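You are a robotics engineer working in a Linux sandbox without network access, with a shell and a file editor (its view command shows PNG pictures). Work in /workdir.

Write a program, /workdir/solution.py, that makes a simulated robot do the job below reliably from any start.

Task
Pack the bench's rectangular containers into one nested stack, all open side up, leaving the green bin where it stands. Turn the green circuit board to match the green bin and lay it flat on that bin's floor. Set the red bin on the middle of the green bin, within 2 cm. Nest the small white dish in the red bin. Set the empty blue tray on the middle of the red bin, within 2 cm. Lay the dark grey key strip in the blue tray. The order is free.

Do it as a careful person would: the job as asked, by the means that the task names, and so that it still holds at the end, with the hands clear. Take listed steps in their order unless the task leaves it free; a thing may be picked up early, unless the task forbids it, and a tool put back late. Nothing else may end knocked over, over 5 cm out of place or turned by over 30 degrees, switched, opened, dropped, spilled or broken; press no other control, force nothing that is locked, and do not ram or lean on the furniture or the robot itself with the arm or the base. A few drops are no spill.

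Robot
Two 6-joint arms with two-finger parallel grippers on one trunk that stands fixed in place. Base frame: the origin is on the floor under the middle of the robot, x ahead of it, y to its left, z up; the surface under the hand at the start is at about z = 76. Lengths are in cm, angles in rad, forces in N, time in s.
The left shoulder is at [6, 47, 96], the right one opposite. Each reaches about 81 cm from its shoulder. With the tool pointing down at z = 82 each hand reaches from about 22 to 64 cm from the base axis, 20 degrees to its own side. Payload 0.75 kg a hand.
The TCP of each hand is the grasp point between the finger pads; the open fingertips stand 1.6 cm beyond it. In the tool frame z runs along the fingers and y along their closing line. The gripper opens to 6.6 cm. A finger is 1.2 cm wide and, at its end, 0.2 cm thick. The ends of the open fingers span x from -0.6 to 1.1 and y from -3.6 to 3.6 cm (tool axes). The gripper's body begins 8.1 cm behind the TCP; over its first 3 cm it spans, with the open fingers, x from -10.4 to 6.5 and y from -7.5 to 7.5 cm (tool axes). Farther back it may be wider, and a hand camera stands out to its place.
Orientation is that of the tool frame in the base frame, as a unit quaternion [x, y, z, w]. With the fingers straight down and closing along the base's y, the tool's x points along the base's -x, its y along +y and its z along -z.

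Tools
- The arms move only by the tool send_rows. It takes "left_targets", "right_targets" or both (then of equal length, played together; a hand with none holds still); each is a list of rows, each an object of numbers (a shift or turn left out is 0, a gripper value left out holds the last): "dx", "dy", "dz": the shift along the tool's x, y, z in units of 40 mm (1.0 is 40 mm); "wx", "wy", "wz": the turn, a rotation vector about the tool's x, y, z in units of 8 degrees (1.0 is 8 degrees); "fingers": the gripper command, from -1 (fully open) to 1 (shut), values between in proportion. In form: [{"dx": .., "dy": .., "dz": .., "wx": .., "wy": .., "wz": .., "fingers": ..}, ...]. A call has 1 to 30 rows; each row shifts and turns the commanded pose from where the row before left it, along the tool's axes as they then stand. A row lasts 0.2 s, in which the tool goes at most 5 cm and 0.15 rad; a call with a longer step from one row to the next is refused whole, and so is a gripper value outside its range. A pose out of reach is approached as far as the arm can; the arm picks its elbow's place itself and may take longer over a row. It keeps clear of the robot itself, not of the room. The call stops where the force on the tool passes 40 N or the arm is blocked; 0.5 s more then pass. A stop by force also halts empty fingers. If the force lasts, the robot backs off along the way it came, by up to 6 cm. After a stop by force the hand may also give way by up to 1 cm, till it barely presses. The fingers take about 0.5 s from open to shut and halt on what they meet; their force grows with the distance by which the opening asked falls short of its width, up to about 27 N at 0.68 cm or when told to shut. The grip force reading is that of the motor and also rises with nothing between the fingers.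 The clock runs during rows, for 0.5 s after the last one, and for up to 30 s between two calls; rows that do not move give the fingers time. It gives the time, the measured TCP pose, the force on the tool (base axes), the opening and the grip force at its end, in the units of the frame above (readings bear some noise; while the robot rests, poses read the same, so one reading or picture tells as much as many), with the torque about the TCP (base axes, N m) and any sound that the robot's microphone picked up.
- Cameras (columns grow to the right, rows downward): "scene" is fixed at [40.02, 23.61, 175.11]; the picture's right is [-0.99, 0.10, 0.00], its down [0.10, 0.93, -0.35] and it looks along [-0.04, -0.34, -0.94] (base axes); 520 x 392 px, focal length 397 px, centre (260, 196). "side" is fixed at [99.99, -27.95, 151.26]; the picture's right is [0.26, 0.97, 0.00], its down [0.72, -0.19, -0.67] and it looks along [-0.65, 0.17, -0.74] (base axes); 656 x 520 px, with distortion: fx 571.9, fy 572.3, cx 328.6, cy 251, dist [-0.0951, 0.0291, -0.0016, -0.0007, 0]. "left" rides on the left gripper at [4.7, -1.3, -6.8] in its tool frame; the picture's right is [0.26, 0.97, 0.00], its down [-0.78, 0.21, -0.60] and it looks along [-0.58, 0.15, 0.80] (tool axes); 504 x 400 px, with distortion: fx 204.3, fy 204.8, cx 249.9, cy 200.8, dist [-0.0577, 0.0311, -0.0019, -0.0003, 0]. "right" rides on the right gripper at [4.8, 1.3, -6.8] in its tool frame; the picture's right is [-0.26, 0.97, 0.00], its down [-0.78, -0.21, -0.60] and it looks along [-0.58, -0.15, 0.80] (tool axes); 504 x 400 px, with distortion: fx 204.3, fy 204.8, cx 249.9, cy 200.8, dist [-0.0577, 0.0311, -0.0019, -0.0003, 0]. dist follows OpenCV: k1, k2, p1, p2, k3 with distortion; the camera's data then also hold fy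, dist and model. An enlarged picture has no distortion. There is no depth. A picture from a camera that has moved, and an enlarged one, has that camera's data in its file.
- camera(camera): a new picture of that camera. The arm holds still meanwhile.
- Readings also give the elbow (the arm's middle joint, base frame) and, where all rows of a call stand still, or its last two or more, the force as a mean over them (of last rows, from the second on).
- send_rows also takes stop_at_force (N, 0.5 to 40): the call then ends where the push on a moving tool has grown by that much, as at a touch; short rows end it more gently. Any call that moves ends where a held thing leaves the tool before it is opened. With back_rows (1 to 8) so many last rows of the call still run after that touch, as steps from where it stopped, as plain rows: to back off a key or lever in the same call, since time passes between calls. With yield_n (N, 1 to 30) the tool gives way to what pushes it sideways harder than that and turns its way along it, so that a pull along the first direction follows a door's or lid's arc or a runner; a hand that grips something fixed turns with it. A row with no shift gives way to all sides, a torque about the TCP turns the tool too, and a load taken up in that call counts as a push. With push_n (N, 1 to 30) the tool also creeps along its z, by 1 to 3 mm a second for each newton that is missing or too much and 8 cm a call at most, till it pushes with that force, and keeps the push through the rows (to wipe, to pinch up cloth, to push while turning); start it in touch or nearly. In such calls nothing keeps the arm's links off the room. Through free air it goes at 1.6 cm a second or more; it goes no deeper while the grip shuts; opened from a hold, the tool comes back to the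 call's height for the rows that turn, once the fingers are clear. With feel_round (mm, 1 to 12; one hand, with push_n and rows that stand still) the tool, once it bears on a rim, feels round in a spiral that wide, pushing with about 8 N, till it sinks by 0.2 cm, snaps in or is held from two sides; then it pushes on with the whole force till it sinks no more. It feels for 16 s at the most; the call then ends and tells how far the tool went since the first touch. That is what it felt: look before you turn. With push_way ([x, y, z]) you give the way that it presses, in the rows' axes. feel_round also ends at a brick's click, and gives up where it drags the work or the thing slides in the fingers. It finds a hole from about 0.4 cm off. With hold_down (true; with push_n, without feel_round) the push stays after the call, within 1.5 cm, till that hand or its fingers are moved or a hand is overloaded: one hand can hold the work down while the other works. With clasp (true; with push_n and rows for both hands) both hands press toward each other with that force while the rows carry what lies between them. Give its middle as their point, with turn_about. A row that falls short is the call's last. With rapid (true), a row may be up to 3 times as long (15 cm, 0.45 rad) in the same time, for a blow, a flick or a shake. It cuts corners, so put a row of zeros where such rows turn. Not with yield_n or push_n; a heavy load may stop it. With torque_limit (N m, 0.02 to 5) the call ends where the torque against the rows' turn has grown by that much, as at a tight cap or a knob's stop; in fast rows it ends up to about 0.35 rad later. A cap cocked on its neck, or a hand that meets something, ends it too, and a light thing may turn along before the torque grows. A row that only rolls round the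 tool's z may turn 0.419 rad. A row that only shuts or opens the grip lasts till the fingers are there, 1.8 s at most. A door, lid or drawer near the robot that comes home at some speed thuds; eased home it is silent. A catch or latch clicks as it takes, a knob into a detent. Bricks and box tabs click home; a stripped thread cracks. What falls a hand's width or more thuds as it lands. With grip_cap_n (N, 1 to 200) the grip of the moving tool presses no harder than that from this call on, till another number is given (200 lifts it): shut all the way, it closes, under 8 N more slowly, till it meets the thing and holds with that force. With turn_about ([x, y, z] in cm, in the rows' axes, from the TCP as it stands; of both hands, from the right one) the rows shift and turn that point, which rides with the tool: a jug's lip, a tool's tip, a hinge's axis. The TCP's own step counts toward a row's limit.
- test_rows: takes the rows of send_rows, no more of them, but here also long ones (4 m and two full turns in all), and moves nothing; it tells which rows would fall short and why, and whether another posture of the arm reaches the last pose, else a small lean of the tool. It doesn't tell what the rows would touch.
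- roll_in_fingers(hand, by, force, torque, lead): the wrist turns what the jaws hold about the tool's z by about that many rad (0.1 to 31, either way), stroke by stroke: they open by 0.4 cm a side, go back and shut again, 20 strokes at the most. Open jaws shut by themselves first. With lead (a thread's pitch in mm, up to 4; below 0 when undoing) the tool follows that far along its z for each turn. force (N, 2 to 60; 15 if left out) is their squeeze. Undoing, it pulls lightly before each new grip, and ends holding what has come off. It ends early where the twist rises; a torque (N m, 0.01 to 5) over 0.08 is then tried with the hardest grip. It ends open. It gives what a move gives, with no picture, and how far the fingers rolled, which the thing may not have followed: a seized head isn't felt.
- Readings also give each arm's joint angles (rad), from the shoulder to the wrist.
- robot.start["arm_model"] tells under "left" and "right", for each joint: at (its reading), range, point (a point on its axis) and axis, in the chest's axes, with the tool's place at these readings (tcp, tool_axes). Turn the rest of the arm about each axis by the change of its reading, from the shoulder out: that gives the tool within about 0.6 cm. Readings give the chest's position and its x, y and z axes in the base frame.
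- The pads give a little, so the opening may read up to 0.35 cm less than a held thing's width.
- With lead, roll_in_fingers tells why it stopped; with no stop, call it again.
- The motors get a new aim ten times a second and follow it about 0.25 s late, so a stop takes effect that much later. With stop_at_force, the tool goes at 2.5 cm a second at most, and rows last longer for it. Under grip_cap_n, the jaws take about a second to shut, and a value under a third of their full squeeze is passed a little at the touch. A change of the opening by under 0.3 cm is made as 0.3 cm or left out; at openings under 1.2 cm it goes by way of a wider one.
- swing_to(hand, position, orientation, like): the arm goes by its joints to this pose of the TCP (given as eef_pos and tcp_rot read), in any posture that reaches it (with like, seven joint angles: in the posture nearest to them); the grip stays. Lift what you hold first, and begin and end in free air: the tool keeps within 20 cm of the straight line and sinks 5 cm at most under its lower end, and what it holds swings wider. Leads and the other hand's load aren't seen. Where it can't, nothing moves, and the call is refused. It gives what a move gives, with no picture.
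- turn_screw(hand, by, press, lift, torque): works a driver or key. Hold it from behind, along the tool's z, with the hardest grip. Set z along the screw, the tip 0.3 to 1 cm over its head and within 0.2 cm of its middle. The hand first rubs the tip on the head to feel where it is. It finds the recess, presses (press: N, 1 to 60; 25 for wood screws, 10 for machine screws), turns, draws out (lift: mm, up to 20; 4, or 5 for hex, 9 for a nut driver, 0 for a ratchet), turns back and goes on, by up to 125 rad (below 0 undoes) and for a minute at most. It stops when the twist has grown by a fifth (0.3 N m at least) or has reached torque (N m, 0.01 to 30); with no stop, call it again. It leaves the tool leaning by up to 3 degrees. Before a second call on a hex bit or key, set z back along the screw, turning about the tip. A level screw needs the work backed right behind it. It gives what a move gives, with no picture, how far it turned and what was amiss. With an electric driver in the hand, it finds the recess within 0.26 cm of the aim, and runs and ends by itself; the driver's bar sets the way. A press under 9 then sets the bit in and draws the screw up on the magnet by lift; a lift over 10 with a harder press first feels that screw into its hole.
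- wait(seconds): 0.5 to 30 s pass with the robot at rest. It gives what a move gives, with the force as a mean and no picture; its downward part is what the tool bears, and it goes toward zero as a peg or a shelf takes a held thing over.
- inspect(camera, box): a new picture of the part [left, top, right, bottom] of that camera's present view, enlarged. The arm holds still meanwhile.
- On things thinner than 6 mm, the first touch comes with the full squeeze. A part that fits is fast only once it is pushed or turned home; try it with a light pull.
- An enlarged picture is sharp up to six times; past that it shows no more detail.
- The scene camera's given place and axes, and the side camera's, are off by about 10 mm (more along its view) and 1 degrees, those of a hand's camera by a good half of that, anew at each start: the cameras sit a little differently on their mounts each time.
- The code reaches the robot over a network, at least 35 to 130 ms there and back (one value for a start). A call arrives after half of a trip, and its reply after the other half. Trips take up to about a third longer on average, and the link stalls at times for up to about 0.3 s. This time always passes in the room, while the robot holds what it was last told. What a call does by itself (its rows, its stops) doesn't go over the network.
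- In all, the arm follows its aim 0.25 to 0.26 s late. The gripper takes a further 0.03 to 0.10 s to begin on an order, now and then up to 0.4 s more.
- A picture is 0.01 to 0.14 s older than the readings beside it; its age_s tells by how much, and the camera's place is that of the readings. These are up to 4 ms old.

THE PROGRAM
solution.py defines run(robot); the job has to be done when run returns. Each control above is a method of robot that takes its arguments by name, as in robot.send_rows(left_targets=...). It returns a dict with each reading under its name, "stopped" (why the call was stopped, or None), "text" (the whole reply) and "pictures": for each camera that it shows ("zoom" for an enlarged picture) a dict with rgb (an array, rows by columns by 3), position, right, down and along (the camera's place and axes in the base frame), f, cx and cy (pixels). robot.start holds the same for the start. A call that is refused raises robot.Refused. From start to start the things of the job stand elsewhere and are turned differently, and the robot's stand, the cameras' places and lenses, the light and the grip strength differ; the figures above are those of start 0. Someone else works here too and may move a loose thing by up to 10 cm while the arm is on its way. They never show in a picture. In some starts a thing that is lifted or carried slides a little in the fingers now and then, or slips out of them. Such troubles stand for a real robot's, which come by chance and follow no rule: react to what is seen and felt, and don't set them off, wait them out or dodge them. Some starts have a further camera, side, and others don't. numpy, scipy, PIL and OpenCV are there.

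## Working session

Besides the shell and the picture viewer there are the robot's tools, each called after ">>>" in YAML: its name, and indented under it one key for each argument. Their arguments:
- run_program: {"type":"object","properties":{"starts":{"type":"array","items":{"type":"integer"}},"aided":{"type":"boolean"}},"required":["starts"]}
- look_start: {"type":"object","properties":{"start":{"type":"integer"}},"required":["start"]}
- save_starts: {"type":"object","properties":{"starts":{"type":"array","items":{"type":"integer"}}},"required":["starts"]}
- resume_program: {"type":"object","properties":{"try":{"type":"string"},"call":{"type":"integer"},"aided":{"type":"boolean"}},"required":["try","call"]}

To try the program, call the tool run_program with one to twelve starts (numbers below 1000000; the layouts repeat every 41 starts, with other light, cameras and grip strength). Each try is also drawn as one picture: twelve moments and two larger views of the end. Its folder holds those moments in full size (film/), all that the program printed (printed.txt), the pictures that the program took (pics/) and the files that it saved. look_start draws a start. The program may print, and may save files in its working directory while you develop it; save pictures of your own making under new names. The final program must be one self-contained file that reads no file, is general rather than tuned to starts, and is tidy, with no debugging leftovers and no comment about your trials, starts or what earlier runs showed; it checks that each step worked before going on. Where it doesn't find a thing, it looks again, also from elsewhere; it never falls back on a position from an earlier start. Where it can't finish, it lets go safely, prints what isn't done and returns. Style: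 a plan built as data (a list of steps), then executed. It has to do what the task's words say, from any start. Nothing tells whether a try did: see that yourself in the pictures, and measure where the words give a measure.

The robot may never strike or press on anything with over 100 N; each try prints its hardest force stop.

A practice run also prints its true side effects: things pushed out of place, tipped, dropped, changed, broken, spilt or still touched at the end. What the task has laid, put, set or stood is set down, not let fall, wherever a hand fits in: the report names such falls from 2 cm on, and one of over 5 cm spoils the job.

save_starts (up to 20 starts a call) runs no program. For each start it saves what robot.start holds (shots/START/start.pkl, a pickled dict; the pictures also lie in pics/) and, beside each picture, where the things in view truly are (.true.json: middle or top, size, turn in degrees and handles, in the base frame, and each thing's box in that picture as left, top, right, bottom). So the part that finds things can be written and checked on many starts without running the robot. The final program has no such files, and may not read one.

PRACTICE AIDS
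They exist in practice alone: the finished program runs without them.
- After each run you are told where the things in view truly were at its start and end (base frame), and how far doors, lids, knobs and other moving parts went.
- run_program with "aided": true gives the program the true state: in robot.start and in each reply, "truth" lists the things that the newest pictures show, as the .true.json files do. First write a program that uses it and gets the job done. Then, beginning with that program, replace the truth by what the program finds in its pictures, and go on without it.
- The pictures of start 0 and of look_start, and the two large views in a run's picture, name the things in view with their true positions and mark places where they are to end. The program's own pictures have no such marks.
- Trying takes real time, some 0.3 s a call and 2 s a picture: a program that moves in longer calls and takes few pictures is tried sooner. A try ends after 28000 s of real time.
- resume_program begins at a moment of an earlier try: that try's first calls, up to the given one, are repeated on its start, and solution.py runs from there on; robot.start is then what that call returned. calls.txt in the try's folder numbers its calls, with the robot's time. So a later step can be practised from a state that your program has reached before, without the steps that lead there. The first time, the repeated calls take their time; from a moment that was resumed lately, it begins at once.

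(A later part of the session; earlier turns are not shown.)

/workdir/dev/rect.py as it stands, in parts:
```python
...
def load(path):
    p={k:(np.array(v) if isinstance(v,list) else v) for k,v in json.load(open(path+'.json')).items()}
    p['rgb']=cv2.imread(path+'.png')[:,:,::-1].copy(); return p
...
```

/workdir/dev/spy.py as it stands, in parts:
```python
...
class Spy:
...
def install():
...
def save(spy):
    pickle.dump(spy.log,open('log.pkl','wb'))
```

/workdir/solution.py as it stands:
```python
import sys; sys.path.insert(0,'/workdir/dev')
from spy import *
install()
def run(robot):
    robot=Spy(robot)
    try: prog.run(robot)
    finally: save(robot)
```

View /workdir/runs/010_start0/film.png

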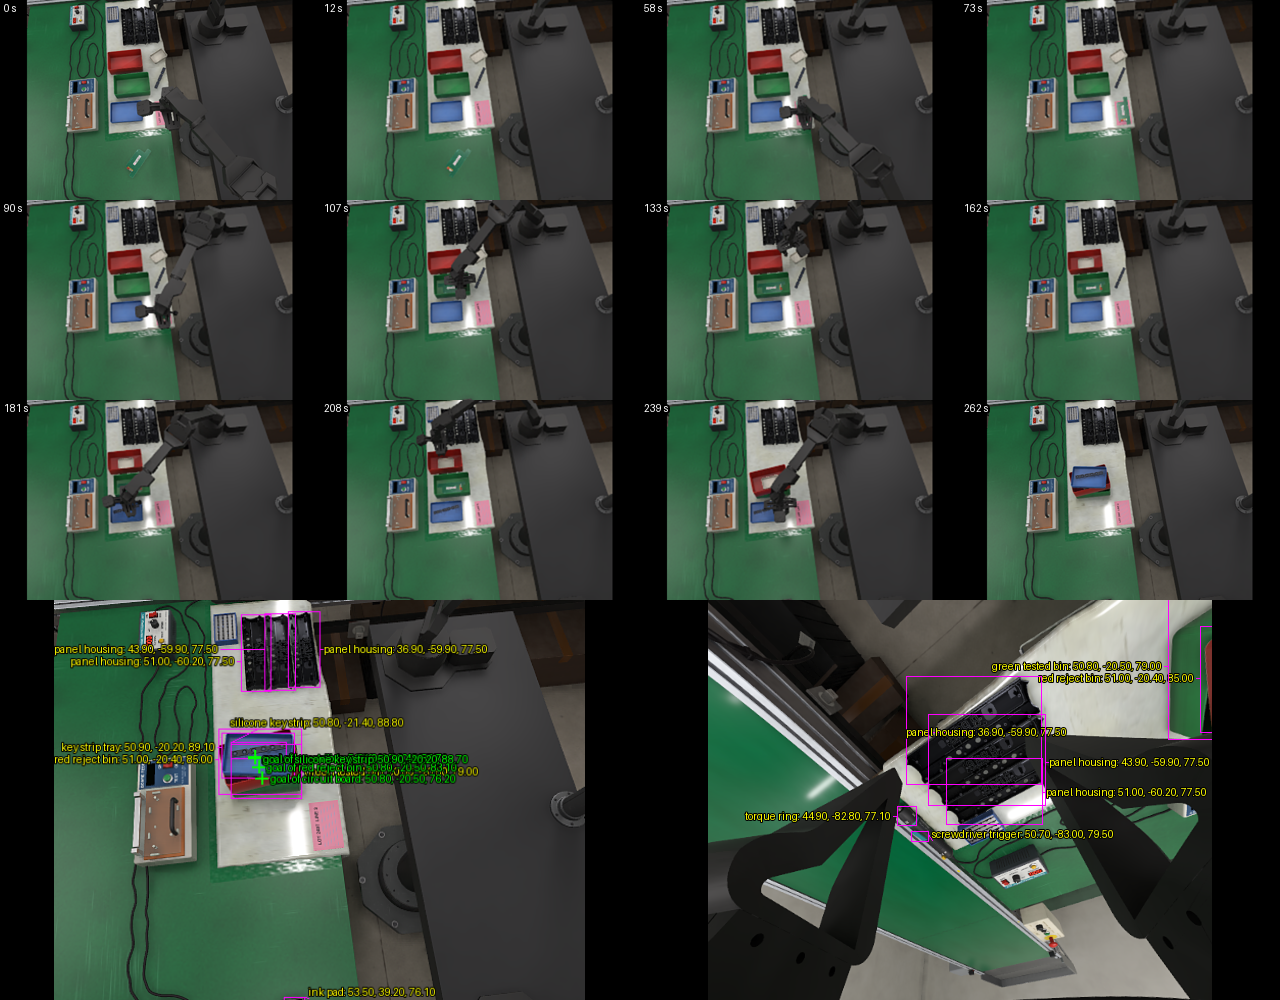

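```bash
cd /workdir; head -c 7000 runs/010_start0/printed.txt; ls runs/010_start0 | head -30; ls runs/010_start0/film
```

```text
[3] scene: 
   find green bin True
   find red bin True
   find blue tray True
   find white dish True
   find key strip True
   find circuit board True
[12] left: circu v1.0 s0.48 m0 d1.38 | blue v0.6 s0.55 m2 d0.57 | green v0.3 s0.55 m1 d0.18
[14] left: blue v1.0 s0.37 m12 d0.65 | green v0.8 s0.45 m8 d0.28 | red v0.6 s0.49 m2 d0.15 | key v0.3 s0.55 m1 d0.07
plan the circuit board in the green bin 7.6 left [36. -6. 76.] (0, 1) [-0.   -0.14 -0.99]
[16] left: circu v1.0 s0.72 m2 d0.21
[18] left: circu v0.8 s0.76 m1 d0.07
   at [-0.11  0.06 -0.06]
   gripped 0.58 [ 0.03  0.34 -0.12]
[22] left: circu v0.7 s0.61 m1 d0.24
[23] scene: green v0.4 s0.48 m0 d0.00 | blue v0.4 s0.50 m0 d0.03 | key v0.4 s0.84 m0 d0.01
   held [ 0.15  0.06  0.05  0.   -0.01 -0.  ] 0.58
   down [-0.23  0.08 -0.58]
[31] left: blue v0.5 s0.55 m2 d0.34 | circu v1.0 s0.51 m1 d0.27
[33] scene: green v1.0 s0.65 m2 d0.10 | red v1.0 s0.60 m1 d0.09 | blue v1.0 s0.56 m1 d0.06 | white v1.0 s0.40 m0 d0.02 | circu v1.0 s0.22 m2 d0.20 | key v1.0 s0.86 m0 d0.01
[34] scene: circu v1.0 s0.61 m4 d0.25 | blue v0.3 s0.61 m0 d0.00 | green v0.2 s0.44 m0 d0.02
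[36] right: red v0.8 s0.73 m2 d1.58 | green v0.5 s0.41 m1 d0.25 | blue v0.3 s0.45 m4 d0.32
[38] right: blue v1.0 s0.62 m2 d0.22 | green v0.6 s0.54 m4 d0.23 | circu v1.0 s0.30 m1 d0.07 | red v0.4 s0.38 m2 d0.10 | white v0.4 s0.46 m0 d0.05 | key v1.0 s0.71 m0 d0.04
plan the circuit board in the green bin 1.5 right False (0, 1) [-0. -0. -1.]
[40] right: blue v0.8 s0.53 m4 d0.20 | circu v1.0 s0.49 m0 d0.06 | green v0.2 s0.25 m1 d0.05 | key v0.4 s0.67 m0 d0.04
[42] right: circu v0.9 s0.51 m0 d0.03 | blue v0.5 s0.34 m2 d0.09 | key v0.2 s0.53 m0 d0.02
   at [ 0.    0.01 -0.02]
   gripped 0.58 [ 0.07 -0.09 -0.13]
[46] right: green v0.6 s0.65 m5 d0.31 | circu v0.8 s0.79 m0 d0.12 | key v0.5 s0.80 m0 d0.02
[47] scene: green v0.6 s0.51 m1 d0.01 | blue v0.4 s0.74 m0 d0.01 | red v0.2 s0.53 m0 d0.00 | key v1.0 s0.87 m0 d0.01 | circu v0.2 s0.76 m0 d0.01 | white v0.2 s0.69 m0 d0.01
   held [-0.09  0.01  0.09 -0.01  0.01  0.  ] 0.58
   down [-0.16 -0.06 -0.22]
   down [-0.21 -0.21 -0.67]
[55] right: green v0.6 s0.58 m1 d0.09 | circu v1.0 s0.73 m0 d0.10 | blue v0.4 s0.67 m2 d0.12 | key v0.5 s0.81 m0 d0.01
[57] scene: green v1.0 s0.65 m1 d0.03 | red v1.0 s0.60 m0 d0.04 | blue v1.0 s0.56 m0 d0.04 | white v1.0 s0.40 m0 d0.02 | circu v1.0 s0.37 m0 d0.01 | key v1.0 s0.86 m0 d0.00
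plan the white dish in the red bin 0.6 right False (9, 0) [ 0.  0. -1.]
[60] right: white v0.8 s0.85 m0 d0.04 | red v0.4 s0.51 m2 d0.16 | key v1.0 s0.74 m0 d0.03
[62] right: white v0.7 s0.85 m1 d0.08 | red v0.2 s0.27 m0 d0.02 | key v0.4 s0.75 m0 d0.03
   at [0.  0.1 0. ]
   gripped 0.2 [-0.    0.09  0.04]
[67] right: red v0.4 s0.88 m4 d0.29 | white v0.5 s0.87 m0 d0.13
[68] scene: red v0.7 s0.42 m1 d0.02 | green v0.4 s0.70 m3 d0.05 | circu v0.5 s0.83 m0 d0.01 | white v0.4 s0.87 m0 d0.03 | key v0.4 s0.84 m0 d0.00
   held [ 0.02 -0.05  0.05 -0.   -0.01  0.  ] 0.2
   down [ 0.02 -0.02 -0.14]
   down [-0.03 -0.03 -0.64]
[76] right: red v0.5 s0.85 m0 d0.02 | blue v0.5 s0.48 m2 d0.16 | white v0.9 s0.79 m0 d0.15 | green v0.4 s0.52 m4 d0.10 | circu v0.3 s0.51 m0 d0.01
[78] scene: green v1.0 s0.65 m1 d0.02 | red v1.0 s0.62 m0 d0.03 | blue v1.0 s0.57 m0 d0.03 | white v1.0 s0.25 m0 d0.07 | circu v1.0 s0.37 m0 d0.00 | key v1.0 s0.86 m0 d0.00
[79] scene: red v0.9 s0.46 m1 d0.02 | white v1.0 s0.70 m1 d0.06 | green v0.2 s0.72 m4 d0.05
plan the key strip in the blue tray 3.1 right False (0, 0) [ 0.28  0.   -0.96]
[81] right: green v0.5 s0.27 m1 d0.18 | blue v0.5 s0.47 m2 d0.32 | red v0.3 s0.56 m4 d0.26 | white v0.3 s0.24 m1 d0.05 | key v0.8 s0.81 m1 d0.05
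[83] right: green v0.3 s0.17 m1 d0.05 | blue v0.2 s0.33 m0 d0.05 | key v0.9 s0.85 m0 d0.01
   at [-0.05  0.07 -0.07]
   gripped 1.48 [-0.02  0.11  0.01]
[87] right: blue v0.4 s0.51 m2 d0.23 | green v0.4 s0.19 m1 d0.06 | circu v0.6 s0.81 m2 d0.14 | key v0.5 s0.76 m0 d0.12
[88] scene: blue v0.7 s0.54 m0 d0.03 | green v0.2 s0.61 m0 d0.01 | key v0.2 s0.69 m1 d0.05
   held [-0.07 -0.    0.11  0.    0.   -0.01] 1.48
   down [-0.14  0.01 -0.24]
   down [-0.17  0.   -0.75]
[97] right: blue v0.6 s0.74 m1 d0.08 | green v0.4 s0.27 m1 d0.04 | circu v0.5 s0.79 m1 d0.08 | key v0.8 s0.25 m1 d0.23
[99] scene: green v1.0 s0.65 m1 d0.02 | red v1.0 s0.63 m0 d0.02 | blue v1.0 s0.59 m0 d0.02 | white v1.0 s0.21 m0 d0.02 | circu v1.0 s0.37 m0 d0.01 | key v1.0 s0.67 m0 d0.04
[100] scene: red v0.9 s0.46 m1 d0.02 | white v1.0 s0.71 m0 d0.01 | green v0.2 s0.74 m3 d0.04
plan the red bin on the green bin 0.1 right False (0, 0) [ 0.  0. -1.]
[102] right: red v0.5 s0.77 m2 d0.25 | white v0.9 s0.67 m4 d0.17 | circu v0.2 s0.65 m0 d0.04
[104] right: white v0.7 s0.76 m1 d0.05 | red v0.4 s0.75 m1 d0.04
   at [-0.08  0.02  0.04]
   gripped 0.23 [-0.08  0.02  0.04]
[108] right: white v0.6 s0.75 m0 d0.13
[109] scene: red v0.8 s0.72 m1 d0.36 | green v0.6 s0.26 m0 d0.01 | white v0.7 s0.71 m0 d0.03 | blue v0.3 s0.69 m0 d0.01 | circu v0.2 s0.46 m1 d0.03 | key v0.4 s0.33 m1 d0.06
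   held [ 0.02 -0.09 -0.32  0.03  0.    0.  ] 0.23
   down [-0.17 -0.09 -0.51]
[116] right: red v0.5 s0.77 m1 d0.37 | white v0.9 s0.70 m0 d0.09 | green v0.5 s0.00 m0 d0.00 | blue v0.2 s0.80 m0 d0.02
[118] scene: red v1.0 s0.66 m1 d0.25 | blue v1.0 s0.59 m0 d0.02 | green v0.6 s0.21 m0 d0.01 | white v1.0 s0.36 m0 d0.08 | key v1.0 s0.67 m0 d0.02
plan the blue tray on the red bin 2.4 right False (8, 0) [ 0.    0.28 -0.96]
[120] right: blue v0.6 s0.77 m2 d0.15 | key v1.0 s0.17 m1 d0.06
[122] right: blue v0.3 s0.53 m0 d0.02 | key v0.9 s0.26 m0 d0.14
   at [-0.05  0.08 -0.01]
   gripped 0.2 [-0.02  0.06 -0.04]
[128] right: red v0.2 s0.59 m0 d0.06 | key v0.7 s0.50 m1 d0.25
[129] scene: blue v0.5 s0.63 m0 d0.06 | red v0.5 s0.65 m8 d0.17 | green v0.4 s0.36 m1 d0.03 | white v0.2 s0.12 m0 d0.02 | key v0.4 s0.55 m2 d0.22
   held [ 0.04  0.01  0.08 -0.02  0.01  0.  ] 0.2
   down [-0.01 -0.11 -0.24]
[137] right: blue v0.6 s0.72 m0 d0.16 | red v0.4 s0.24 m0 d0.06 | key v1.0 s0.25 m2 d0.27
[139] scene: blue v1.0 s0.58 m2 d0.05 | red v0.9 s0.40 m0 d0.02 | green v0.5 s0.30 m0 d0.01 | key v1.0 s0.69 m1 d0.26
Done: the circuit board in the green bin
Done: the white dish in the red bin
Done: the key strip in the blue tray
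Done: the red bin on the green bin
Done: the blue tray on the red bin
calls.txt
film
film.png
log.pkl
pics
printed.txt
solution.py
v003_scene.jpg
v012_left.jpg
v014_left.jpg
v016_left.jpg
v018_left.jpg
v022_left.jpg
v023_scene.jpg
v031_left.jpg
v033_scene.jpg
v034_scene.jpg
v036_right.jpg
v038_right.jpg
v040_right.jpg
v042_right.jpg
v046_right.jpg
v047_scene.jpg
v055_right.jpg
v057_scene.jpg
v060_right.jpg
v062_right.jpg
v067_right.jpg
v068_scene.jpg
v076_right.jpg
00_0s.png
01_12s.png
02_58s.png
03_73s.png
04_90s.png
05_107s.png
06_133s.png
07_162s.png
08_181s.png
09_208s.png
10_239s.png
11_262s.png
```

```bash
cd /workdir; python -c "
import cv2
im=cv2.imread('runs/010_start0/film.png'); print(im.shape)
c=im[700:810,50:520]; cv2.imwrite('viz/t.png',cv2.resize(c,None,fx=3,fy=3,interpolation=cv2.INTER_CUBIC))
"; ls start0 start0/pics; python - <<'E'
import json,glob
for f in glob.glob('/workdir/shots/0/pics/*scene*.true.json'):
    j=json.load(open(f))
    for t in (j if isinstance(j,list) else j['things']): print({k:v for k,v in t.items() if k not in('box',)})
E
```

```text
(1000, 1280, 3)
start0:
pics

start0/pics:
000_left.json
000_left.png
000_right.json
000_right.png
000_scene.json
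000_scene.png
000_side.json
000_side.png
{'name': 'circuit board', 'centre': [51.5, 16.9, 75.8], 'size': [14.8, 5.9, 1.1], 'yaw': 49.0, 'tilt': 0, 'foot_top_z': [75.3, 76.4]}
{'name': 'green tested bin', 'top': [50.8, -20.5, 76.2], 'size': [9.8, 16.8], 'yaw': 90.0}
{'name': 'red reject bin', 'centre': [53.5, -34.8, 79.0], 'size': [11.0, 18.0, 6.0], 'yaw': -90.0, 'tilt': 0, 'foot_top_z': [76.0, 82.0]}
{'name': 'green tested bin', 'centre': [50.8, -20.5, 79.0], 'size': [11.0, 18.0, 6.0], 'yaw': 90.0, 'tilt': 0, 'foot_top_z': [76.0, 82.0]}
{'name': 'screw dish', 'centre': [35.3, -37.6, 76.9], 'size': [8.5, 6.0, 1.8], 'yaw': -149.0, 'tilt': 0, 'foot_top_z': [76.0, 77.8]}
{'name': 'red reject bin', 'top': [53.5, -34.8, 76.2], 'size': [9.8, 16.8], 'yaw': -90.0}
{'name': 'key strip tray', 'centre': [54.8, -7.2, 77.1], 'size': [10.5, 16.0, 2.2], 'yaw': -92.0, 'tilt': 0, 'foot_top_z': [76.0, 78.2]}
{'name': 'silicone key strip', 'centre': [35.9, -24.3, 76.4], 'size': [13.1, 1.6, 0.9], 'yaw': 62.0, 'tilt': 0, 'foot_top_z': [76.0, 76.9]}
{'name': 'key strip tray', 'top': [54.8, -7.2, 76.2], 'size': [9.3, 14.8], 'yaw': -92.0}
{'name': 'lot card', 'centre': [36.6, -5.0, 76.1], 'size': [12.7, 7.6, 0.2], 'yaw': -90.0, 'tilt': 0, 'foot_top_z': [76.0, 76.2]}
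{'name': 'panel housing', 'centre': [36.9, -59.9, 77.5], 'size': [26.4, 7.0, 3.0], 'yaw': -90.0, 'tilt': 0, 'foot_top_z': [76.0, 79.0]}
{'name': 'panel housing', 'centre': [43.9, -59.9, 77.5], 'size': [26.4, 7.0, 3.0], 'yaw': -90.0, 'tilt': 0, 'foot_top_z': [76.0, 79.0]}
{'name': 'panel housing', 'centre': [51.0, -60.2, 77.5], 'size': [26.4, 7.0, 3.0], 'yaw': -90.0, 'tilt': 0, 'foot_top_z': [76.0, 79.0]}
{'name': 'inspection stamp', 'centre': [40.0, 38.5, 79.2], 'size': [6.2, 3.2, 7.8], 'yaw': 0.0, 'tilt': 0, 'foot_top_z': [75.3, 83.1], 'handles': [[40.0, 38.5, 81.4]]}
```

View /workdir/viz/t.png

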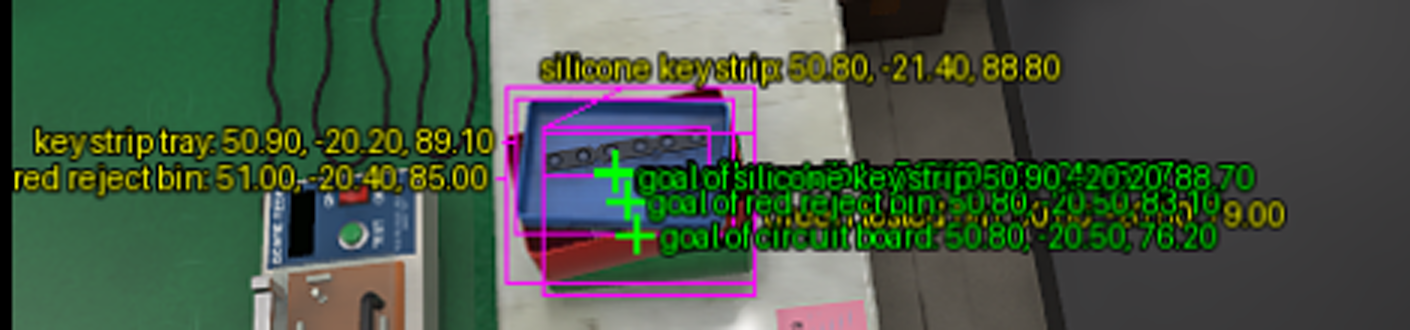

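View /workdir/start0/pics/000_side.png

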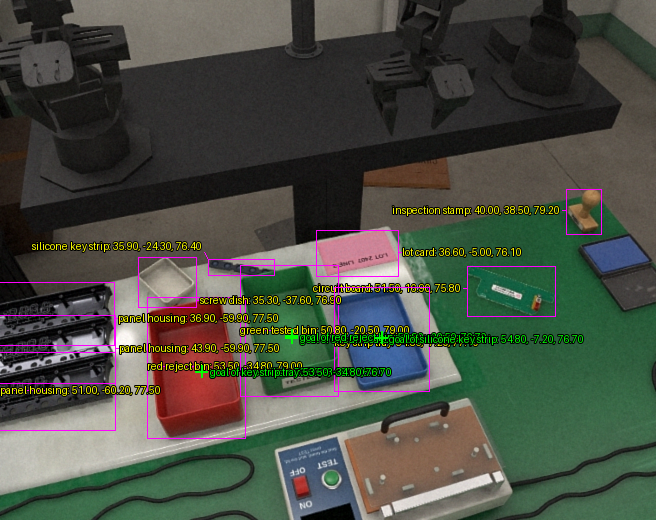

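```bash
cd /workdir; ls -l --time-style=full-iso runs/010_start0/{solution.py,v003_scene.jpg,log.pkl} | cut -c30-; cat > dev/sol_dev.py <<'E'
import sys; sys.path.insert(0,'/workdir/dev')
from spy import *
import traceback
install()
def run(robot):
    robot=Spy(robot); out=sys.stdout; sys.stdout=open('debug.txt','w',buffering=1)
    try: prog.run(robot)
    except Exception: traceback.print_exc(file=sys.stdout)
    finally:
        sys.stdout=out; save(robot)
        L=open('debug.txt').read().splitlines()
        print('; '.join(l[:110] for l in L if l.startswith(('While','NOT','Trace','Note')) or 'STOP' in l)[:700] or 'clean')
E
cp dev/sol_dev.py solution.py
```

```text
7622 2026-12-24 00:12:22.488527091 +0000 runs/010_start0/log.pkl
 161 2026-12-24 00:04:37.169122402 +0000 runs/010_start0/solution.py
5846 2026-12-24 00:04:47.425471008 +0000 runs/010_start0/v003_scene.jpg
```

>>> run_program:
  starts: [1,7,9,11,14,35]
  aided: true

```text
start 1: the program ran to its end; ended at 276 s after 145 calls; force stops 0; side effects: none; picture: runs/011_start1/film.png
truly, at the start (base frame, cm): circuit board middle [36.5, 6.0, 75.8], turned 22.0 degrees; green tested bin top [50.8, -24.7, 76.2], turned -99.0 degrees; red reject bin middle [47.8, -44.4, 79.0], turned -90.0 degrees; green tested bin middle [50.8, -24.7, 79.0], turned -99.0 degrees; screw dish middle [30.9, -40.4, 76.9], turned 159.0 degrees; red reject bin top [47.8, -44.4, 76.2], turned -90.0 degrees; key strip tray middle [51.5, -9.8, 77.1], turned -92.0 degrees; silicone key strip middle [31.6, -23.0, 76.4], turned 145.0 degrees; key strip tray top [51.5, -9.8, 76.2], turned -92.0 degrees; lot card middle [31.6, -10.0, 76.1], turned -90.0 degrees; panel housing middle [31.9, -64.9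, 77.5], turned -90.0 degrees; panel housing middle [38.9, -64.9, 77.5], turned -90.0 degrees; panel housing middle [46.0, -65.2, 77.5], turned -90.0 degrees; inspection stamp middle [35.0, 33.5, 79.2], turned 0.0 degrees
truly, at the end (base frame, cm): circuit board middle [51.4, -24.8, 76.9], turned 171.0 degrees; green tested bin top [50.8, -24.7, 76.2], turned -99.0 degrees; red reject bin middle [50.9, -24.7, 85.0], turned -90.0 degrees; green tested bin middle [50.8, -24.7, 79.0], turned -99.0 degrees; screw dish middle [50.9, -25.7, 83.3], turned 179.0 degrees; red reject bin top [50.9, -24.7, 82.2], turned -90.0 degrees; key strip tray middle [51.1, -24.5, 89.1], turned -107.0 degrees; silicone key strip middle [51.3, -24.6, 88.8], turned 163.0 degrees; key strip tray top [51.1, -24.5, 88.2], turned -107.0 degrees; inspection stamp middle [35.0, 33.5, 79.2], turned 0.0 degrees; panel housing middle [31.9, -64.9, 77.5], turned -90.0 degrees; panel housing middle [38.9, -64.9, 77.5], turned -90.0 degrees; ink pad middle [48.5, 34.2, 76.1], turned -90.0 degrees; panel housing middle [46.0, -65.2, 77.5], turned -90.0 degrees; screwdriver bit middle [36.6, -87.8, 77.1], turned to -0.0 degrees (shut 0.0, open 360.0); screw shaker plate middle [54.6, -75.0, 77.0], turned -90.0 degrees
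truly, parts that move: screwdriver bit turns from 0 (shut) to 360 (open) degrees: -0 at the start, -0 to -0 on the way, -0 at the end; tester lid turns from 0 (shut) to 100 (open) degrees: -0 at the start, -0 to -0 on the way, -0 at the end; test button slides from 0 (shut) to 4 (open) mm: -0 at the start, -0 to -0 on the way, -0 at the end; tester power switch turns from -12 (shut) to 12 (open) degrees: -12 at the start, -12 to -12 on the way, -12 at the end; counter reset button slides from 0 (shut) to 4 (open) mm: -0 at the start, -0 to -0 on the way, -0 at the end
While putting the key strip in the blue tray: the key strip is not seen where it was expected.

start 7: the program ran to its end; ended at 351 s after 141 calls; force stops 0; side effects: none; picture: runs/011_start7/film.png
truly, at the start (base frame, cm): circuit board middle [45.7, 20.1, 75.8], turned 32.0 degrees; green tested bin top [60.6, -17.1, 76.2], turned -173.0 degrees; red reject bin middle [57.7, -34.1, 79.0], turned -90.0 degrees; green tested bin middle [60.6, -17.1, 79.0], turned -173.0 degrees; screw dish middle [41.7, -25.2, 76.9], turned -13.0 degrees; red reject bin top [57.7, -34.1, 76.2], turned -90.0 degrees; key strip tray middle [54.4, 2.2, 77.1], turned -92.0 degrees; silicone key strip middle [41.5, -16.4, 76.4], turned -26.0 degrees; key strip tray top [54.4, 2.2, 76.2], turned -92.0 degrees; lot card middle [41.6, 0.0, 76.1], turned -90.0 degrees; panel housing middle [41.9, -54.9, 77.5], turned -90.0 degrees
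truly, at the end (base frame, cm): circuit board middle [46.2, 20.5, 75.8], turned 33.0 degrees; green tested bin top [60.6, -17.1, 76.2], turned -173.0 degrees; red reject bin middle [57.7, -34.1, 79.0], turned -90.0 degrees; green tested bin middle [60.6, -17.1, 79.0], turned -173.0 degrees; screw dish middle [41.7, -25.2, 76.9], turned -13.0 degrees; red reject bin top [57.7, -34.1, 76.2], turned -90.0 degrees; key strip tray middle [54.4, 2.2, 77.1], turned -92.0 degrees; silicone key strip middle [41.5, -16.4, 76.4], turned -26.0 degrees; key strip tray top [54.4, 2.2, 76.2], turned -92.0 degrees; inspection stamp middle [45.0, 43.5, 79.2], turned 0.0 degrees; ink pad middle [58.5, 44.2, 76.1], turned -90.0 degrees; lot card middle [41.6, 0.0, 76.1], turned -90.0 degrees; panel housing middle [41.9, -54.9, 77.5], turned -90.0 degrees; panel housing middle [48.9, -54.9, 77.5], turned -90.0 degrees; tester mains plug middle [74.5, 48.8, 81.9], turned 0.0 degrees; tester mains cord middle [82.5, 27.7, 76.6]
truly, parts that move: screwdriver bit turns from 0 (shut) to 360 (open) degrees: -0 at the start, -0 to -0 on the way, -0 at the end; torque ring turns from -90 (shut) to 90 (open) degrees: -0 at the start, -0 to -0 on the way, -0 at the end; tester lid turns from 0 (shut) to 100 (open) degrees: -0 at the start, -0 to -0 on the way, -0 at the end
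[20] STOP stopped in row 6 (left hand): the held thing left the tool; the commanded pose is now the measured o; While putting the circuit board in the green bin: the left arm was stopped: stopped in row 6 (left hand): the ; While putting the circuit board in the green bin: the circuit board is not seen where it was expected.; While putting the circuit board in the green bin: the circuit board is not seen where it was expected.; While putting the circuit board in the green bin: the circuit board is not seen where it was expected.; While putting the circuit board in the green bin: the circuit board is not seen where it was expected.; While putting the circuit board in the green bin: the circui

start 9: the program ran to its end; ended at 234 s after 127 calls; force stops 0; side effects: none; picture: runs/011_start9/film.png
truly, at the start (base frame, cm): circuit board middle [58.0, 15.0, 75.8], turned -21.0 degrees; green tested bin top [53.0, -22.0, 76.2], turned -90.0 degrees; red reject bin middle [52.3, -36.3, 79.0], turned -90.0 degrees; green tested bin middle [53.0, -22.0, 79.0], turned -90.0 degrees; screw dish middle [36.1, -34.0, 76.9], turned 0.0 degrees; red reject bin top [52.3, -36.3, 76.2], turned -90.0 degrees; key strip tray middle [52.5, -9.6, 77.1], turned -92.0 degrees; silicone key strip middle [37.5, -21.8, 76.4], turned 131.0 degrees; key strip tray top [52.5, -9.6, 76.2], turned -92.0 degrees; inspection stamp middle [40.0, 38.5, 79.2], turned 0.0 degrees; ink pad middle [53.5, 39.2, 76.1], turned -90.0 degrees; panel housing middle [36.9, -59.9, 77.5], turned -90.0 degrees; tester mains plug middle [69.5, 43.8, 81.9], turned 0.0 degrees; panel housing middle [43.9, -59.9, 77.5], turned -90.0 degrees; panel housing middle [51.0, -60.2,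 77.5], turned -90.0 degrees; lot card middle [36.6, -5.0, 76.1], turned -90.0 degrees
truly, at the end (base frame, cm): circuit board middle [53.6, -22.3, 76.9], turned 177.0 degrees; red reject bin middle [53.2, -22.0, 85.0], turned -80.0 degrees; green tested bin middle [53.0, -22.0, 79.0], turned -90.0 degrees; screw dish middle [50.4, -21.3, 83.3], turned 9.0 degrees; red reject bin top [53.2, -22.0, 82.2], turned -80.0 degrees; key strip tray middle [52.5, -9.6, 77.1], turned -92.0 degrees; silicone key strip middle [52.8, -9.5, 76.8], turned 178.0 degrees; key strip tray top [52.5, -9.6, 76.2], turned -92.0 degrees; inspection stamp middle [40.0, 38.5, 79.2], turned 0.0 degrees; panel housing middle [36.9, -59.9, 77.5], turned -90.0 degrees; panel housing middle [43.9, -59.9, 77.5], turned -90.0 degrees; ink pad middle [53.5, 39.2, 76.1], turned -90.0 degrees; panel housing middle [51.0, -60.2, 77.5], turned -90.0 degrees; screwdriver bit middle [41.6, -82.8, 77.1], turned to -0.0 degrees (shut 0.0, open 360.0); torque ring middle [44.9, -82.8, 77.1], turned to -0.0 degrees (shut -90.0, open 90.0); screwdriver trigger middle [50.8, -83.0, 79.5], turned to -0.0 degrees (shut 0.0, open 9.0)
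truly, parts that move: screwdriver bit turns from 0 (shut) to 360 (open) degrees: -0 at the start, -0 to -0 on the way, -0 at the end; torque ring turns from -90 (shut) to 90 (open) degrees: -0 at the start, -0 to -0 on the way, -0 at the end; tester lid turns from 0 (shut) to 100 (open) degrees: -0 at the start, -0 to -0 on the way, -0 at the end; test button slides from 0 (shut) to 4 (open) mm: -0 at the start, -0 to -0 on the way, -0 at the end; tester power switch turns from -12 (shut) to 12 (open) degrees: -12 at the start, -12 to -12 on the way, -12 at the end; screwdriver trigger turns from 0 (shut) to 9 (open) degrees: -0 at the start, -0 to -0 on the way, -0 at the end
NOT done: the white dish in the red bin; NOT done: the blue tray on the red bin

start 11: the program ran to its end; ended at 41 s after 16 calls; force stops 0; side effects: none; picture: runs/011_start11/film.png
truly, at the start (base frame, cm): circuit board middle [58.1, 14.3, 75.8], turned -35.0 degrees; green tested bin top [51.0, -20.0, 76.2], turned 93.0 degrees; red reject bin middle [56.0, -34.6, 79.0], turned -90.0 degrees; green tested bin middle [51.0, -20.0, 79.0], turned 93.0 degrees; screw dish middle [41.6, -34.3, 76.9], turned 96.0 degrees; red reject bin top [56.0, -34.6, 76.2], turned -90.0 degrees; key strip tray middle [49.5, -2.4, 77.1], turned -92.0 degrees; silicone key strip middle [34.4, -19.8, 76.4], turned 64.0 degrees; key strip tray top [49.5, -2.4, 76.2], turned -92.0 degrees; lot card middle [36.6, -5.0, 76.1], turned -90.0 degrees; inspection stamp middle [40.0, 38.5, 79.2], turned 0.0 degrees
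truly, at the end (base frame, cm): circuit board middle [58.1, 14.3, 75.8], turned -35.0 degrees; green tested bin top [51.0, -20.0, 76.2], turned 93.0 degrees; red reject bin middle [56.0, -34.6, 79.0], turned -90.0 degrees; green tested bin middle [51.0, -20.0, 79.0], turned 93.0 degrees; screw dish middle [41.6, -34.3, 76.9], turned 96.0 degrees; red reject bin top [56.0, -34.6, 76.2], turned -90.0 degrees; key strip tray middle [49.5, -2.4, 77.1], turned -92.0 degrees; silicone key strip middle [34.4, -19.8, 76.4], turned 64.0 degrees; key strip tray top [49.5, -2.4, 76.2], turned -92.0 degrees; ink pad middle [53.5, 39.2, 76.1], turned -90.0 degrees; inspection stamp middle [40.0, 38.5, 79.2], turned 0.0 degrees; tester mains cord middle [77.5, 22.7, 76.6]; tester mains plug middle [69.5, 43.8, 81.9], turned 0.0 degrees; lot card middle [36.6, -5.0, 76.1], turned -90.0 degrees; panel housing middle [36.9, -59.9, 77.5], turned -90.0 degrees; panel housing middle [43.9, -59.9, 77.5], turned -90.0 degrees
truly, parts that move: screwdriver bit turns from 0 (shut) to 360 (open) degrees: -0 at the start, -0 to -0 on the way, -0 at the end; torque ring turns from -90 (shut) to 90 (open) degrees: 0 at the start, 0 to 0 on the way, 0 at the end; tester lid turns from 0 (shut) to 100 (open) degrees: -0 at the start, -0 to -0 on the way, -0 at the end
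While putting the circuit board in the green bin: the circuit board is not seen where it was expected.; Traceback (most recent call last):; Traceback (most recent call last):

start 14: the program ran to its end; ended at 254 s after 134 calls; force stops 0; side effects: none; picture: runs/011_start14/film.png
truly, at the start (base frame, cm): circuit board middle [50.1, 27.1, 75.8], turned -166.0 degrees; green tested bin top [63.9, -15.5, 76.2], turned 1.0 degrees; red reject bin middle [44.8, -33.9, 79.0], turned -90.0 degrees; green tested bin middle [63.9, -15.5, 79.0], turned 1.0 degrees; screw dish middle [49.9, -17.9, 76.9], turned 111.0 degrees; red reject bin top [44.8, -33.9, 76.2], turned -90.0 degrees; key strip tray middle [56.2, 0.8, 77.1], turned -92.0 degrees; silicone key strip middle [45.0, -8.4, 76.4], turned 7.0 degrees; key strip tray top [56.2, 0.8, 76.2], turned -92.0 degrees; lot card middle [41.6, 0.0, 76.1], turned -90.0 degrees; panel housing middle [41.9, -54.9, 77.5], turned -90.0 degrees; panel housing middle [48.9, -54.9, 77.5], turned -90.0 degrees; panel housing middle [56.0, -55.2, 77.5], turned -90.0 degrees; inspection stamp middle [45.0, 43.5, 79.2], turned 0.0 degrees
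truly, at the end (base frame, cm): circuit board middle [65.3, -15.0, 76.9], turned -90.0 degrees; green tested bin top [63.9, -15.5, 76.2], turned 1.0 degrees; red reject bin middle [63.9, -15.4, 85.0], turned 172.0 degrees; green tested bin middle [63.9, -15.5, 79.0], turned 1.0 degrees; screw dish middle [63.7, -15.4, 83.3], turned 81.0 degrees; red reject bin top [63.9, -15.4, 82.2], turned 172.0 degrees; key strip tray middle [63.8, -15.4, 89.1], turned -172.0 degrees; silicone key strip middle [64.0, -15.9, 88.8], turned -60.0 degrees; key strip tray top [63.8, -15.4, 88.2], turned -172.0 degrees; inspection stamp middle [45.0, 43.5, 79.2], turned 0.0 degrees; panel housing middle [41.9, -54.9, 77.5], turned -90.0 degrees; panel housing middle [48.9, -54.9, 77.5], turned -90.0 degrees; ink pad middle [58.5, 44.2, 76.1], turned -90.0 degrees; screwdriver bit middle [46.6, -77.8, 77.1], turned to -0.0 degrees (shut 0.0, open 360.0); panel housing middle [56.0, -55.2, 77.5], turned -90.0 degrees; torque ring middle [49.9, -77.8, 77.1], turned to -0.0 degrees (shut -90.0, open 90.0)
truly, parts that move: screwdriver bit turns from 0 (shut) to 360 (open) degrees: -0 at the start, -0 to -0 on the way, -0 at the end; torque ring turns from -90 (shut) to 90 (open) degrees: -0 at the start, -0 to -0 on the way, -0 at the end; tester lid turns from 0 (shut) to 100 (open) degrees: -0 at the start, -0 to -0 on the way, -0 at the end; tester power switch turns from -12 (shut) to 12 (open) degrees: -12 at the start, -12 to -12 on the way, -12 at the end; test button slides from 0 (shut) to 4 (open) mm: -0 at the start, -0 to -0 on the way, -0 at the end
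clean

start 35: the program ran to its end; ended at 324 s after 152 calls; force stops 0; side effects: none; picture: runs/011_start35/film.png
truly, at the start (base frame, cm): circuit board middle [47.3, 13.2, 75.8], turned 12.0 degrees; green tested bin top [57.8, -15.6, 76.2], turned 111.0 degrees; red reject bin middle [59.8, -34.7, 79.0], turned -90.0 degrees; green tested bin middle [57.8, -15.6, 79.0], turned 111.0 degrees; screw dish middle [39.3, -27.5, 76.9], turned 96.0 degrees; red reject bin top [59.8, -34.7, 76.2], turned -90.0 degrees; key strip tray middle [54.0, 0.0, 77.1], turned -92.0 degrees; silicone key strip middle [40.7, -14.4, 76.4], turned 59.0 degrees; key strip tray top [54.0, 0.0, 76.2], turned -92.0 degrees; lot card middle [41.6, 0.0, 76.1], turned -90.0 degrees; panel housing middle [41.9, -54.9, 77.5], turned -90.0 degrees; panel housing middle [48.9, -54.9, 77.5], turned -90.0 degrees; panel housing middle [56.0, -55.2, 77.5], turned -90.0 degrees
truly, at the end (base frame, cm): circuit board middle [58.0, -15.4, 76.9], turned -158.0 degrees; green tested bin top [57.8, -15.6, 76.2], turned 111.0 degrees; red reject bin middle [57.9, -15.4, 85.0], turned -78.0 degrees; green tested bin middle [57.8, -15.6, 79.0], turned 111.0 degrees; screw dish middle [58.2, -15.3, 83.3], turned -168.0 degrees; red reject bin top [57.9, -15.4, 82.2], turned -78.0 degrees; key strip tray middle [58.2, -15.2, 89.1], turned -95.0 degrees; silicone key strip middle [58.2, -14.8, 88.8], turned 19.0 degrees; key strip tray top [58.2, -15.2, 88.2], turned -95.0 degrees; inspection stamp middle [45.0, 43.5, 79.2], turned 0.0 degrees; panel housing middle [41.9, -54.9, 77.5], turned -90.0 degrees; panel housing middle [48.9, -54.9, 77.5], turned -90.0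 degrees; ink pad middle [58.5, 44.2, 76.1], turned -90.0 degrees; screwdriver bit middle [46.6, -77.8, 77.1], turned to -0.0 degrees (shut 0.0, open 360.0); panel housing middle [56.0, -55.2, 77.5], turned -90.0 degrees; torque ring middle [49.9, -77.8, 77.1], turned to -0.0 degrees (shut -90.0, open 90.0)
truly, parts that move: screwdriver bit turns from 0 (shut) to 360 (open) degrees: -0 at the start, -0 to -0 on the way, -0 at the end; torque ring turns from -90 (shut) to 90 (open) degrees: -0 at the start, -0 to -0 on the way, -0 at the end; tester power switch turns from -12 (shut) to 12 (open) degrees: -12 at the start, -12 to -12 on the way, -12 at the end; test button slides from 0 (shut) to 4 (open) mm: -0 at the start, -0 to -0 on the way, -0 at the end; tester lid turns from 0 (shut) to 100 (open) degrees: -0 at the start, -0 to -0 on the way, -0 at the end; screwdriver trigger turns from 0 (shut) to 9 (open) degrees: -0 at the start, -0 to -0 on the way, -0 at the end
While putting the circuit board in the green bin: the circuit board is not seen where it was expected.
```

```bash
cd /workdir/runs; echo "== 7"; head -40 011_start7/debug.txt | cut -c1-260; echo "== 11"; cat 011_start11/debug.txt | cut -c1-200 | tail -42; echo "== 9"; tail -32 011_start9/debug.txt | cut -c1-200
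```

```text
== 7
[3] scene: 
   find green bin True
   find red bin True
   find blue tray True
   find white dish True
   find key strip True
   find circuit board True
[11] left: blue v0.8 s0.65 m5 d2.57 | circu v1.0 s0.70 m4 d0.33 | green v0.3 s0.46 m2 d0.40 | key v0.4 s0.40 m2 d0.52
[13] left: green v1.0 s0.54 m1 d0.31 | blue v1.0 s0.74 m6 d0.20 | red v0.8 s0.58 m5 d0.32 | key v0.1 s0.06 m0 d0.00
plan the circuit board in the green bin 12.9 left [40.5 -1.5 76. ] (0, 1) [-0.   -0.14 -0.99]
[15] left: green v0.7 s0.50 m4 d0.36 | blue v0.6 s0.63 m9 d0.32 | circu v0.9 s0.75 m5 d0.27 | red v0.3 s0.38 m2 d0.12
[17] left: circu v0.8 s0.80 m0 d0.04 | blue v0.3 s0.50 m1 d0.04 | green v0.1 s0.35 m0 d0.00
   at [-0.08  0.04 -0.05]
   gripped 0.58 [-0.05  0.12 -0.05]
[20] STOP stopped in row 6 (left hand): the held thing left the tool; the commanded pose is now the measured one
While putting the circuit board in the green bin: the left arm was stopped: stopped in row 6 (left hand): the held thing left the tool; the commanded pose is now the measured one.
[25] scene: green v1.0 s0.43 m1 d0.04 | blue v1.0 s0.58 m0 d0.06 | red v0.9 s0.44 m1 d0.07 | white v1.0 s0.46 m0 d0.02 | circu v1.0 s0.26 m2 d0.94 | key v1.0 s0.62 m0 d0.01
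[26] scene: circu v1.0 s0.47 m16 d1.06
plan the circuit board in the green bin 12.3 left [40.5 -3.  76. ] (0, 0) [-0.   -0.14 -0.99]
[29] left: circu v0.9 s0.06 m2 d0.31
While putting the circuit board in the green bin: the circuit board is not seen where it was expected.
[35] scene: green v1.0 s0.45 m0 d0.03 | blue v1.0 s0.59 m0 d0.05 | red v0.9 s0.45 m1 d0.04 | white v1.0 s0.46 m0 d0.01 | circu v1.0 s0.38 m0 d0.05 | key v1.0 s0.63 m0 d0.01
plan the circuit board in the green bin 12.7 left [40.5 -3.  76. ] (1, 0) [ 0.14  0.   -0.99]
[37] left: circu v1.0 s0.16 m1 d0.22 | blue v0.3 s0.44 m1 d0.21
While putting the circuit board in the green bin: the circuit board is not seen where it was expected.
[42] scene: green v1.0 s0.45 m0 d0.02 | blue v1.0 s0.60 m0 d0.04 | red v0.9 s0.47 m1 d0.03 | white v1.0 s0.47 m0 d0.01 | circu v1.0 s0.39 m0 d0.04 | key v1.0 s0.63 m0 d0.01
plan the circuit board in the green bin 13.6 left [40.5 -1.5 76. ] (3, 0) [ 0.28  0.   -0.96]
[44] left: circu v1.0 s0.11 m6 d0.57 | blue v0.3 s0.40 m1 d0.18
While putting the circuit board in the green bin: the circuit board is not seen where it was expected.
[49] scene: green v1.0 s0.46 m0 d0.02 | blue v1.0 s0.61 m0 d0.04 | red v0.9 s0.47 m0 d0.02 | white v1.0 s0.47 m0 d0.01 | circu v1.0 s0.39 m0 d0.04 | key v1.0 s0.62 m0 d0.00
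plan the circuit board in the green bin 13.6 left [40.5 -3.  76. ] (1, 1) [ 0.14 -0.   -0.99]
[52] left: blue v0.6 s0.43 m4 d0.39 | circu v0.6 s0.19 m2 d0.25
While putting the circuit board in the green bin: the circuit board is not seen where it was expected.
[58] scene: green v1.0 s0.46 m0 d0.02 | blue v1.0 s0.61 m0 d0.04 | red v0.9 s0.47 m0 d0.02 | white v1.0 s0.47 m0 d0.01 | circu v1.0 s0.39 m0 d0.04 | key v1.0 s0.63 m0 d0.00
plan the circuit board in the green bin 13.8 left [40.5 -3.  76. ] (0, 1) [-0.   -0.14 -0.99]
[60] left: green v1.0 s0.52 m1 d0.08 | blue v0.7 s0.63 m2 d0.13 | circu v0.9 s0.16 m7 d0.30 | red v0.3 s0.51 m0 d0.02
While putting the circuit board in the green bin: the circuit board is not seen where it was expected.
[65] scene: green v1.0 s0.46 m0 d0.01 | blue v1.0 s0.61 m0 d0.03 | red v0.9 s0.47 m0 d0.01 | white v1.0 s0.47 m0 d0.01 | circu v1.0 s0.39 m0 d0.04 | key v1.0 s0.64 m0 d0.00
plan the circuit board in the green bin 14.3 left [40.5 -3.  76. ] (0, 0) [-0.   -0.14 -0.99]
[68] left: circu v0.9 s0.11 m0 d0.07
== 11
Traceback (most recent call last):
  File "/workdir/dev/prog.py", line 1201, in carry_out
    self.pick(side, step.thing, grip)
    ~~~~~~~~~^^^^^^^^^^^^^^^^^^^^^^^^
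  File "/workdir/dev/prog.py", line 1118, in pick
    self.look(side, name)
    ~~~~~~~~~^^^^^^^^^^^^
  File "/workdir/dev/prog.py", line 1102, in look
    raise Trouble(f"the {name} is not seen where it was expected")
prog.Trouble: the circuit board is not seen where it was expected

During handling of the above exception, another exception occurred:

Traceback (most recent call last):
  File "solution.py", line 7, in run
    try: prog.run(robot)
         ~~~~~~~~^^^^^^^
  File "/workdir/dev/prog.py", line 1223, in run
    job.do(PLAN)
    ~~~~~~^^^^^^
  File "/workdir/dev/prog.py", line 1218, in do
    self.carry_out(step, move)
    ~~~~~~~~~~~~~~^^^^^^^^^^^^
  File "/workdir/dev/prog.py", line 1206, in carry_out
    self.let_go(side, max(world.opening[side], grip.release))
    ~~~~~~~~~~~^^^^^^^^^^^^^^^^^^^^^^^^^^^^^^^^^^^^^^^^^^^^^^
  File "/workdir/dev/prog.py", line 1168, in let_go
    arm.fingers(opening)
    ~~~~~~~~~~~^^^^^^^^^
  File "/workdir/dev/prog.py", line 723, in fingers
    self.send([{"fingers": 1 - 2 * opening / FULL_OPENING}, {}, {}])
    ~~~~~~~~~^^^^^^^^^^^^^^^^^^^^^^^^^^^^^^^^^^^^^^^^^^^^^^^^^^^^^^^
  File "/workdir/dev/prog.py", line 681, in send
    reply = self.robot.send_rows(**{self.side + "_targets": rows[first:first + 30]}, **options)
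  File "/workdir/dev/spy.py", line 10, in call
    r=f(**kw); s.n+=1; s.log.append((k,kw,r)); s.last=r
Refused: -1.0030303030303034 is not a number from -1 to 1
== 9
[82] scene: red v1.0 s0.60 m2 d0.04 | white v1.0 s0.61 m2 d0.10 | green v0.2 s0.53 m5 d0.06
plan the key strip in the blue tray 1.1 right False (0, 0) [ 0.28  0.   -0.96]
[84] right: red v0.7 s0.51 m1 d0.04 | green v0.6 s0.26 m3 d0.17 | blue v0.3 s0.51 m1 d0.09 | white v0.3 s0.00 m0 d0.00 | key v0.9 s0.78 m3 d0.10
[86] right: red v0.5 s0.44 m3 d0.09 | green v0.3 s0.24 m2 d0.08 | key v1.0 s0.85 m0 d0.03
   at [-0.03  0.01 -0.13]
   gripped 1.5 [-0.03 -0.   -0.12]
[90] right: blue v0.6 s0.62 m5 d0.28 | green v0.4 s0.32 m2 d0.06 | circu v0.7 s0.55 m3 d0.11 | red v0.2 s0.66 m1 d0.05 | key v0.5 s0.87 m0 d0.05
[91] scene: blue v0.7 s0.52 m1 d0.03 | key v0.1 s0.60 m0 d0.00
   held [ 0.04 -0.02  0.07  0.   -0.   -0.  ] 1.5
   down [-0.08 -0.09 -0.46]
[99] right: blue v0.7 s0.71 m1 d0.10 | green v0.5 s0.27 m1 d0.05 | circu v0.7 s0.56 m4 d0.11 | key v0.8 s0.38 m1 d0.32
[101] scene: green v1.0 s0.63 m0 d0.02 | red v1.0 s0.64 m0 d0.02 | blue v1.0 s0.60 m0 d0.01 | white v1.0 s0.12 m0 d0.02 | circu v1.0 s0.26 m0 d0.01 | key v1.0 s0.56 m2 d0.38
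[102] scene: red v1.0 s0.60 m2 d0.03 | white v1.0 s0.62 m0 d0.02 | green v0.2 s0.54 m4 d0.05
[103] scene: green v1.0 s0.50 m5 d0.05 | red v0.5 s0.47 m0 d0.02 | circu v1.0 s0.72 m1 d0.03 | blue v0.4 s0.65 m3 d0.04 | white v0.3 s0.46 m0 d0.01 | key v0.2 s0.59 m0 d0.08
plan the red bin on the green bin 0.0 right False (0, 0) [ 0.  0. -1.]
[105] right: red v0.5 s0.74 m4 d0.36 | white v1.0 s0.69 m3 d0.15 | circu v0.2 s0.68 m2 d0.10 | green v0.1 s0.46 m0 d0.01
[107] right: white v0.9 s0.80 m0 d0.05 | red v0.4 s0.85 m1 d0.03
   at [ 0.03  0.11 -0.11]
   gripped 0.23 [ 0.11  0.04 -0.01]
[112] right: white v0.9 s0.16 m7 d0.77
[113] scene: red v0.8 s0.51 m1 d0.28 | green v0.6 s0.16 m1 d0.02 | white v0.7 s0.02 m0 d0.09 | blue v0.4 s0.52 m1 d0.03 | key v0.3 s0.60 m0 d0.02
   held [-0.07 -0.01 -0.23  0.01  0.03  0.02] 0.23
   down [-0.15 -0.02 -0.6 ]
[121] right: red v0.5 s0.77 m1 d0.34 | white v1.0 s0.11 m4 d0.87 | green v0.4 s0.00 m0 d0.00 | blue v0.2 s0.77 m1 d0.17
[123] scene: red v1.0 s0.55 m0 d0.09 | blue v1.0 s0.58 m0 d0.01 | green v0.7 s0.18 m0 d0.01 | white v0.8 s0.06 m4 d0.79 | key v1.0 s0.55 m0 d0.06
[124] scene: red v1.0 s0.58 m4 d0.16 | green v0.7 s0.15 m1 d0.03 | white v0.7 s0.64 m49 d3.01
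   find white dish False
Done: the circuit board in the green bin
NOT done: the white dish in the red bin
Done: the key strip in the blue tray
Done: the red bin on the green bin
NOT done: the blue tray on the red bin
```

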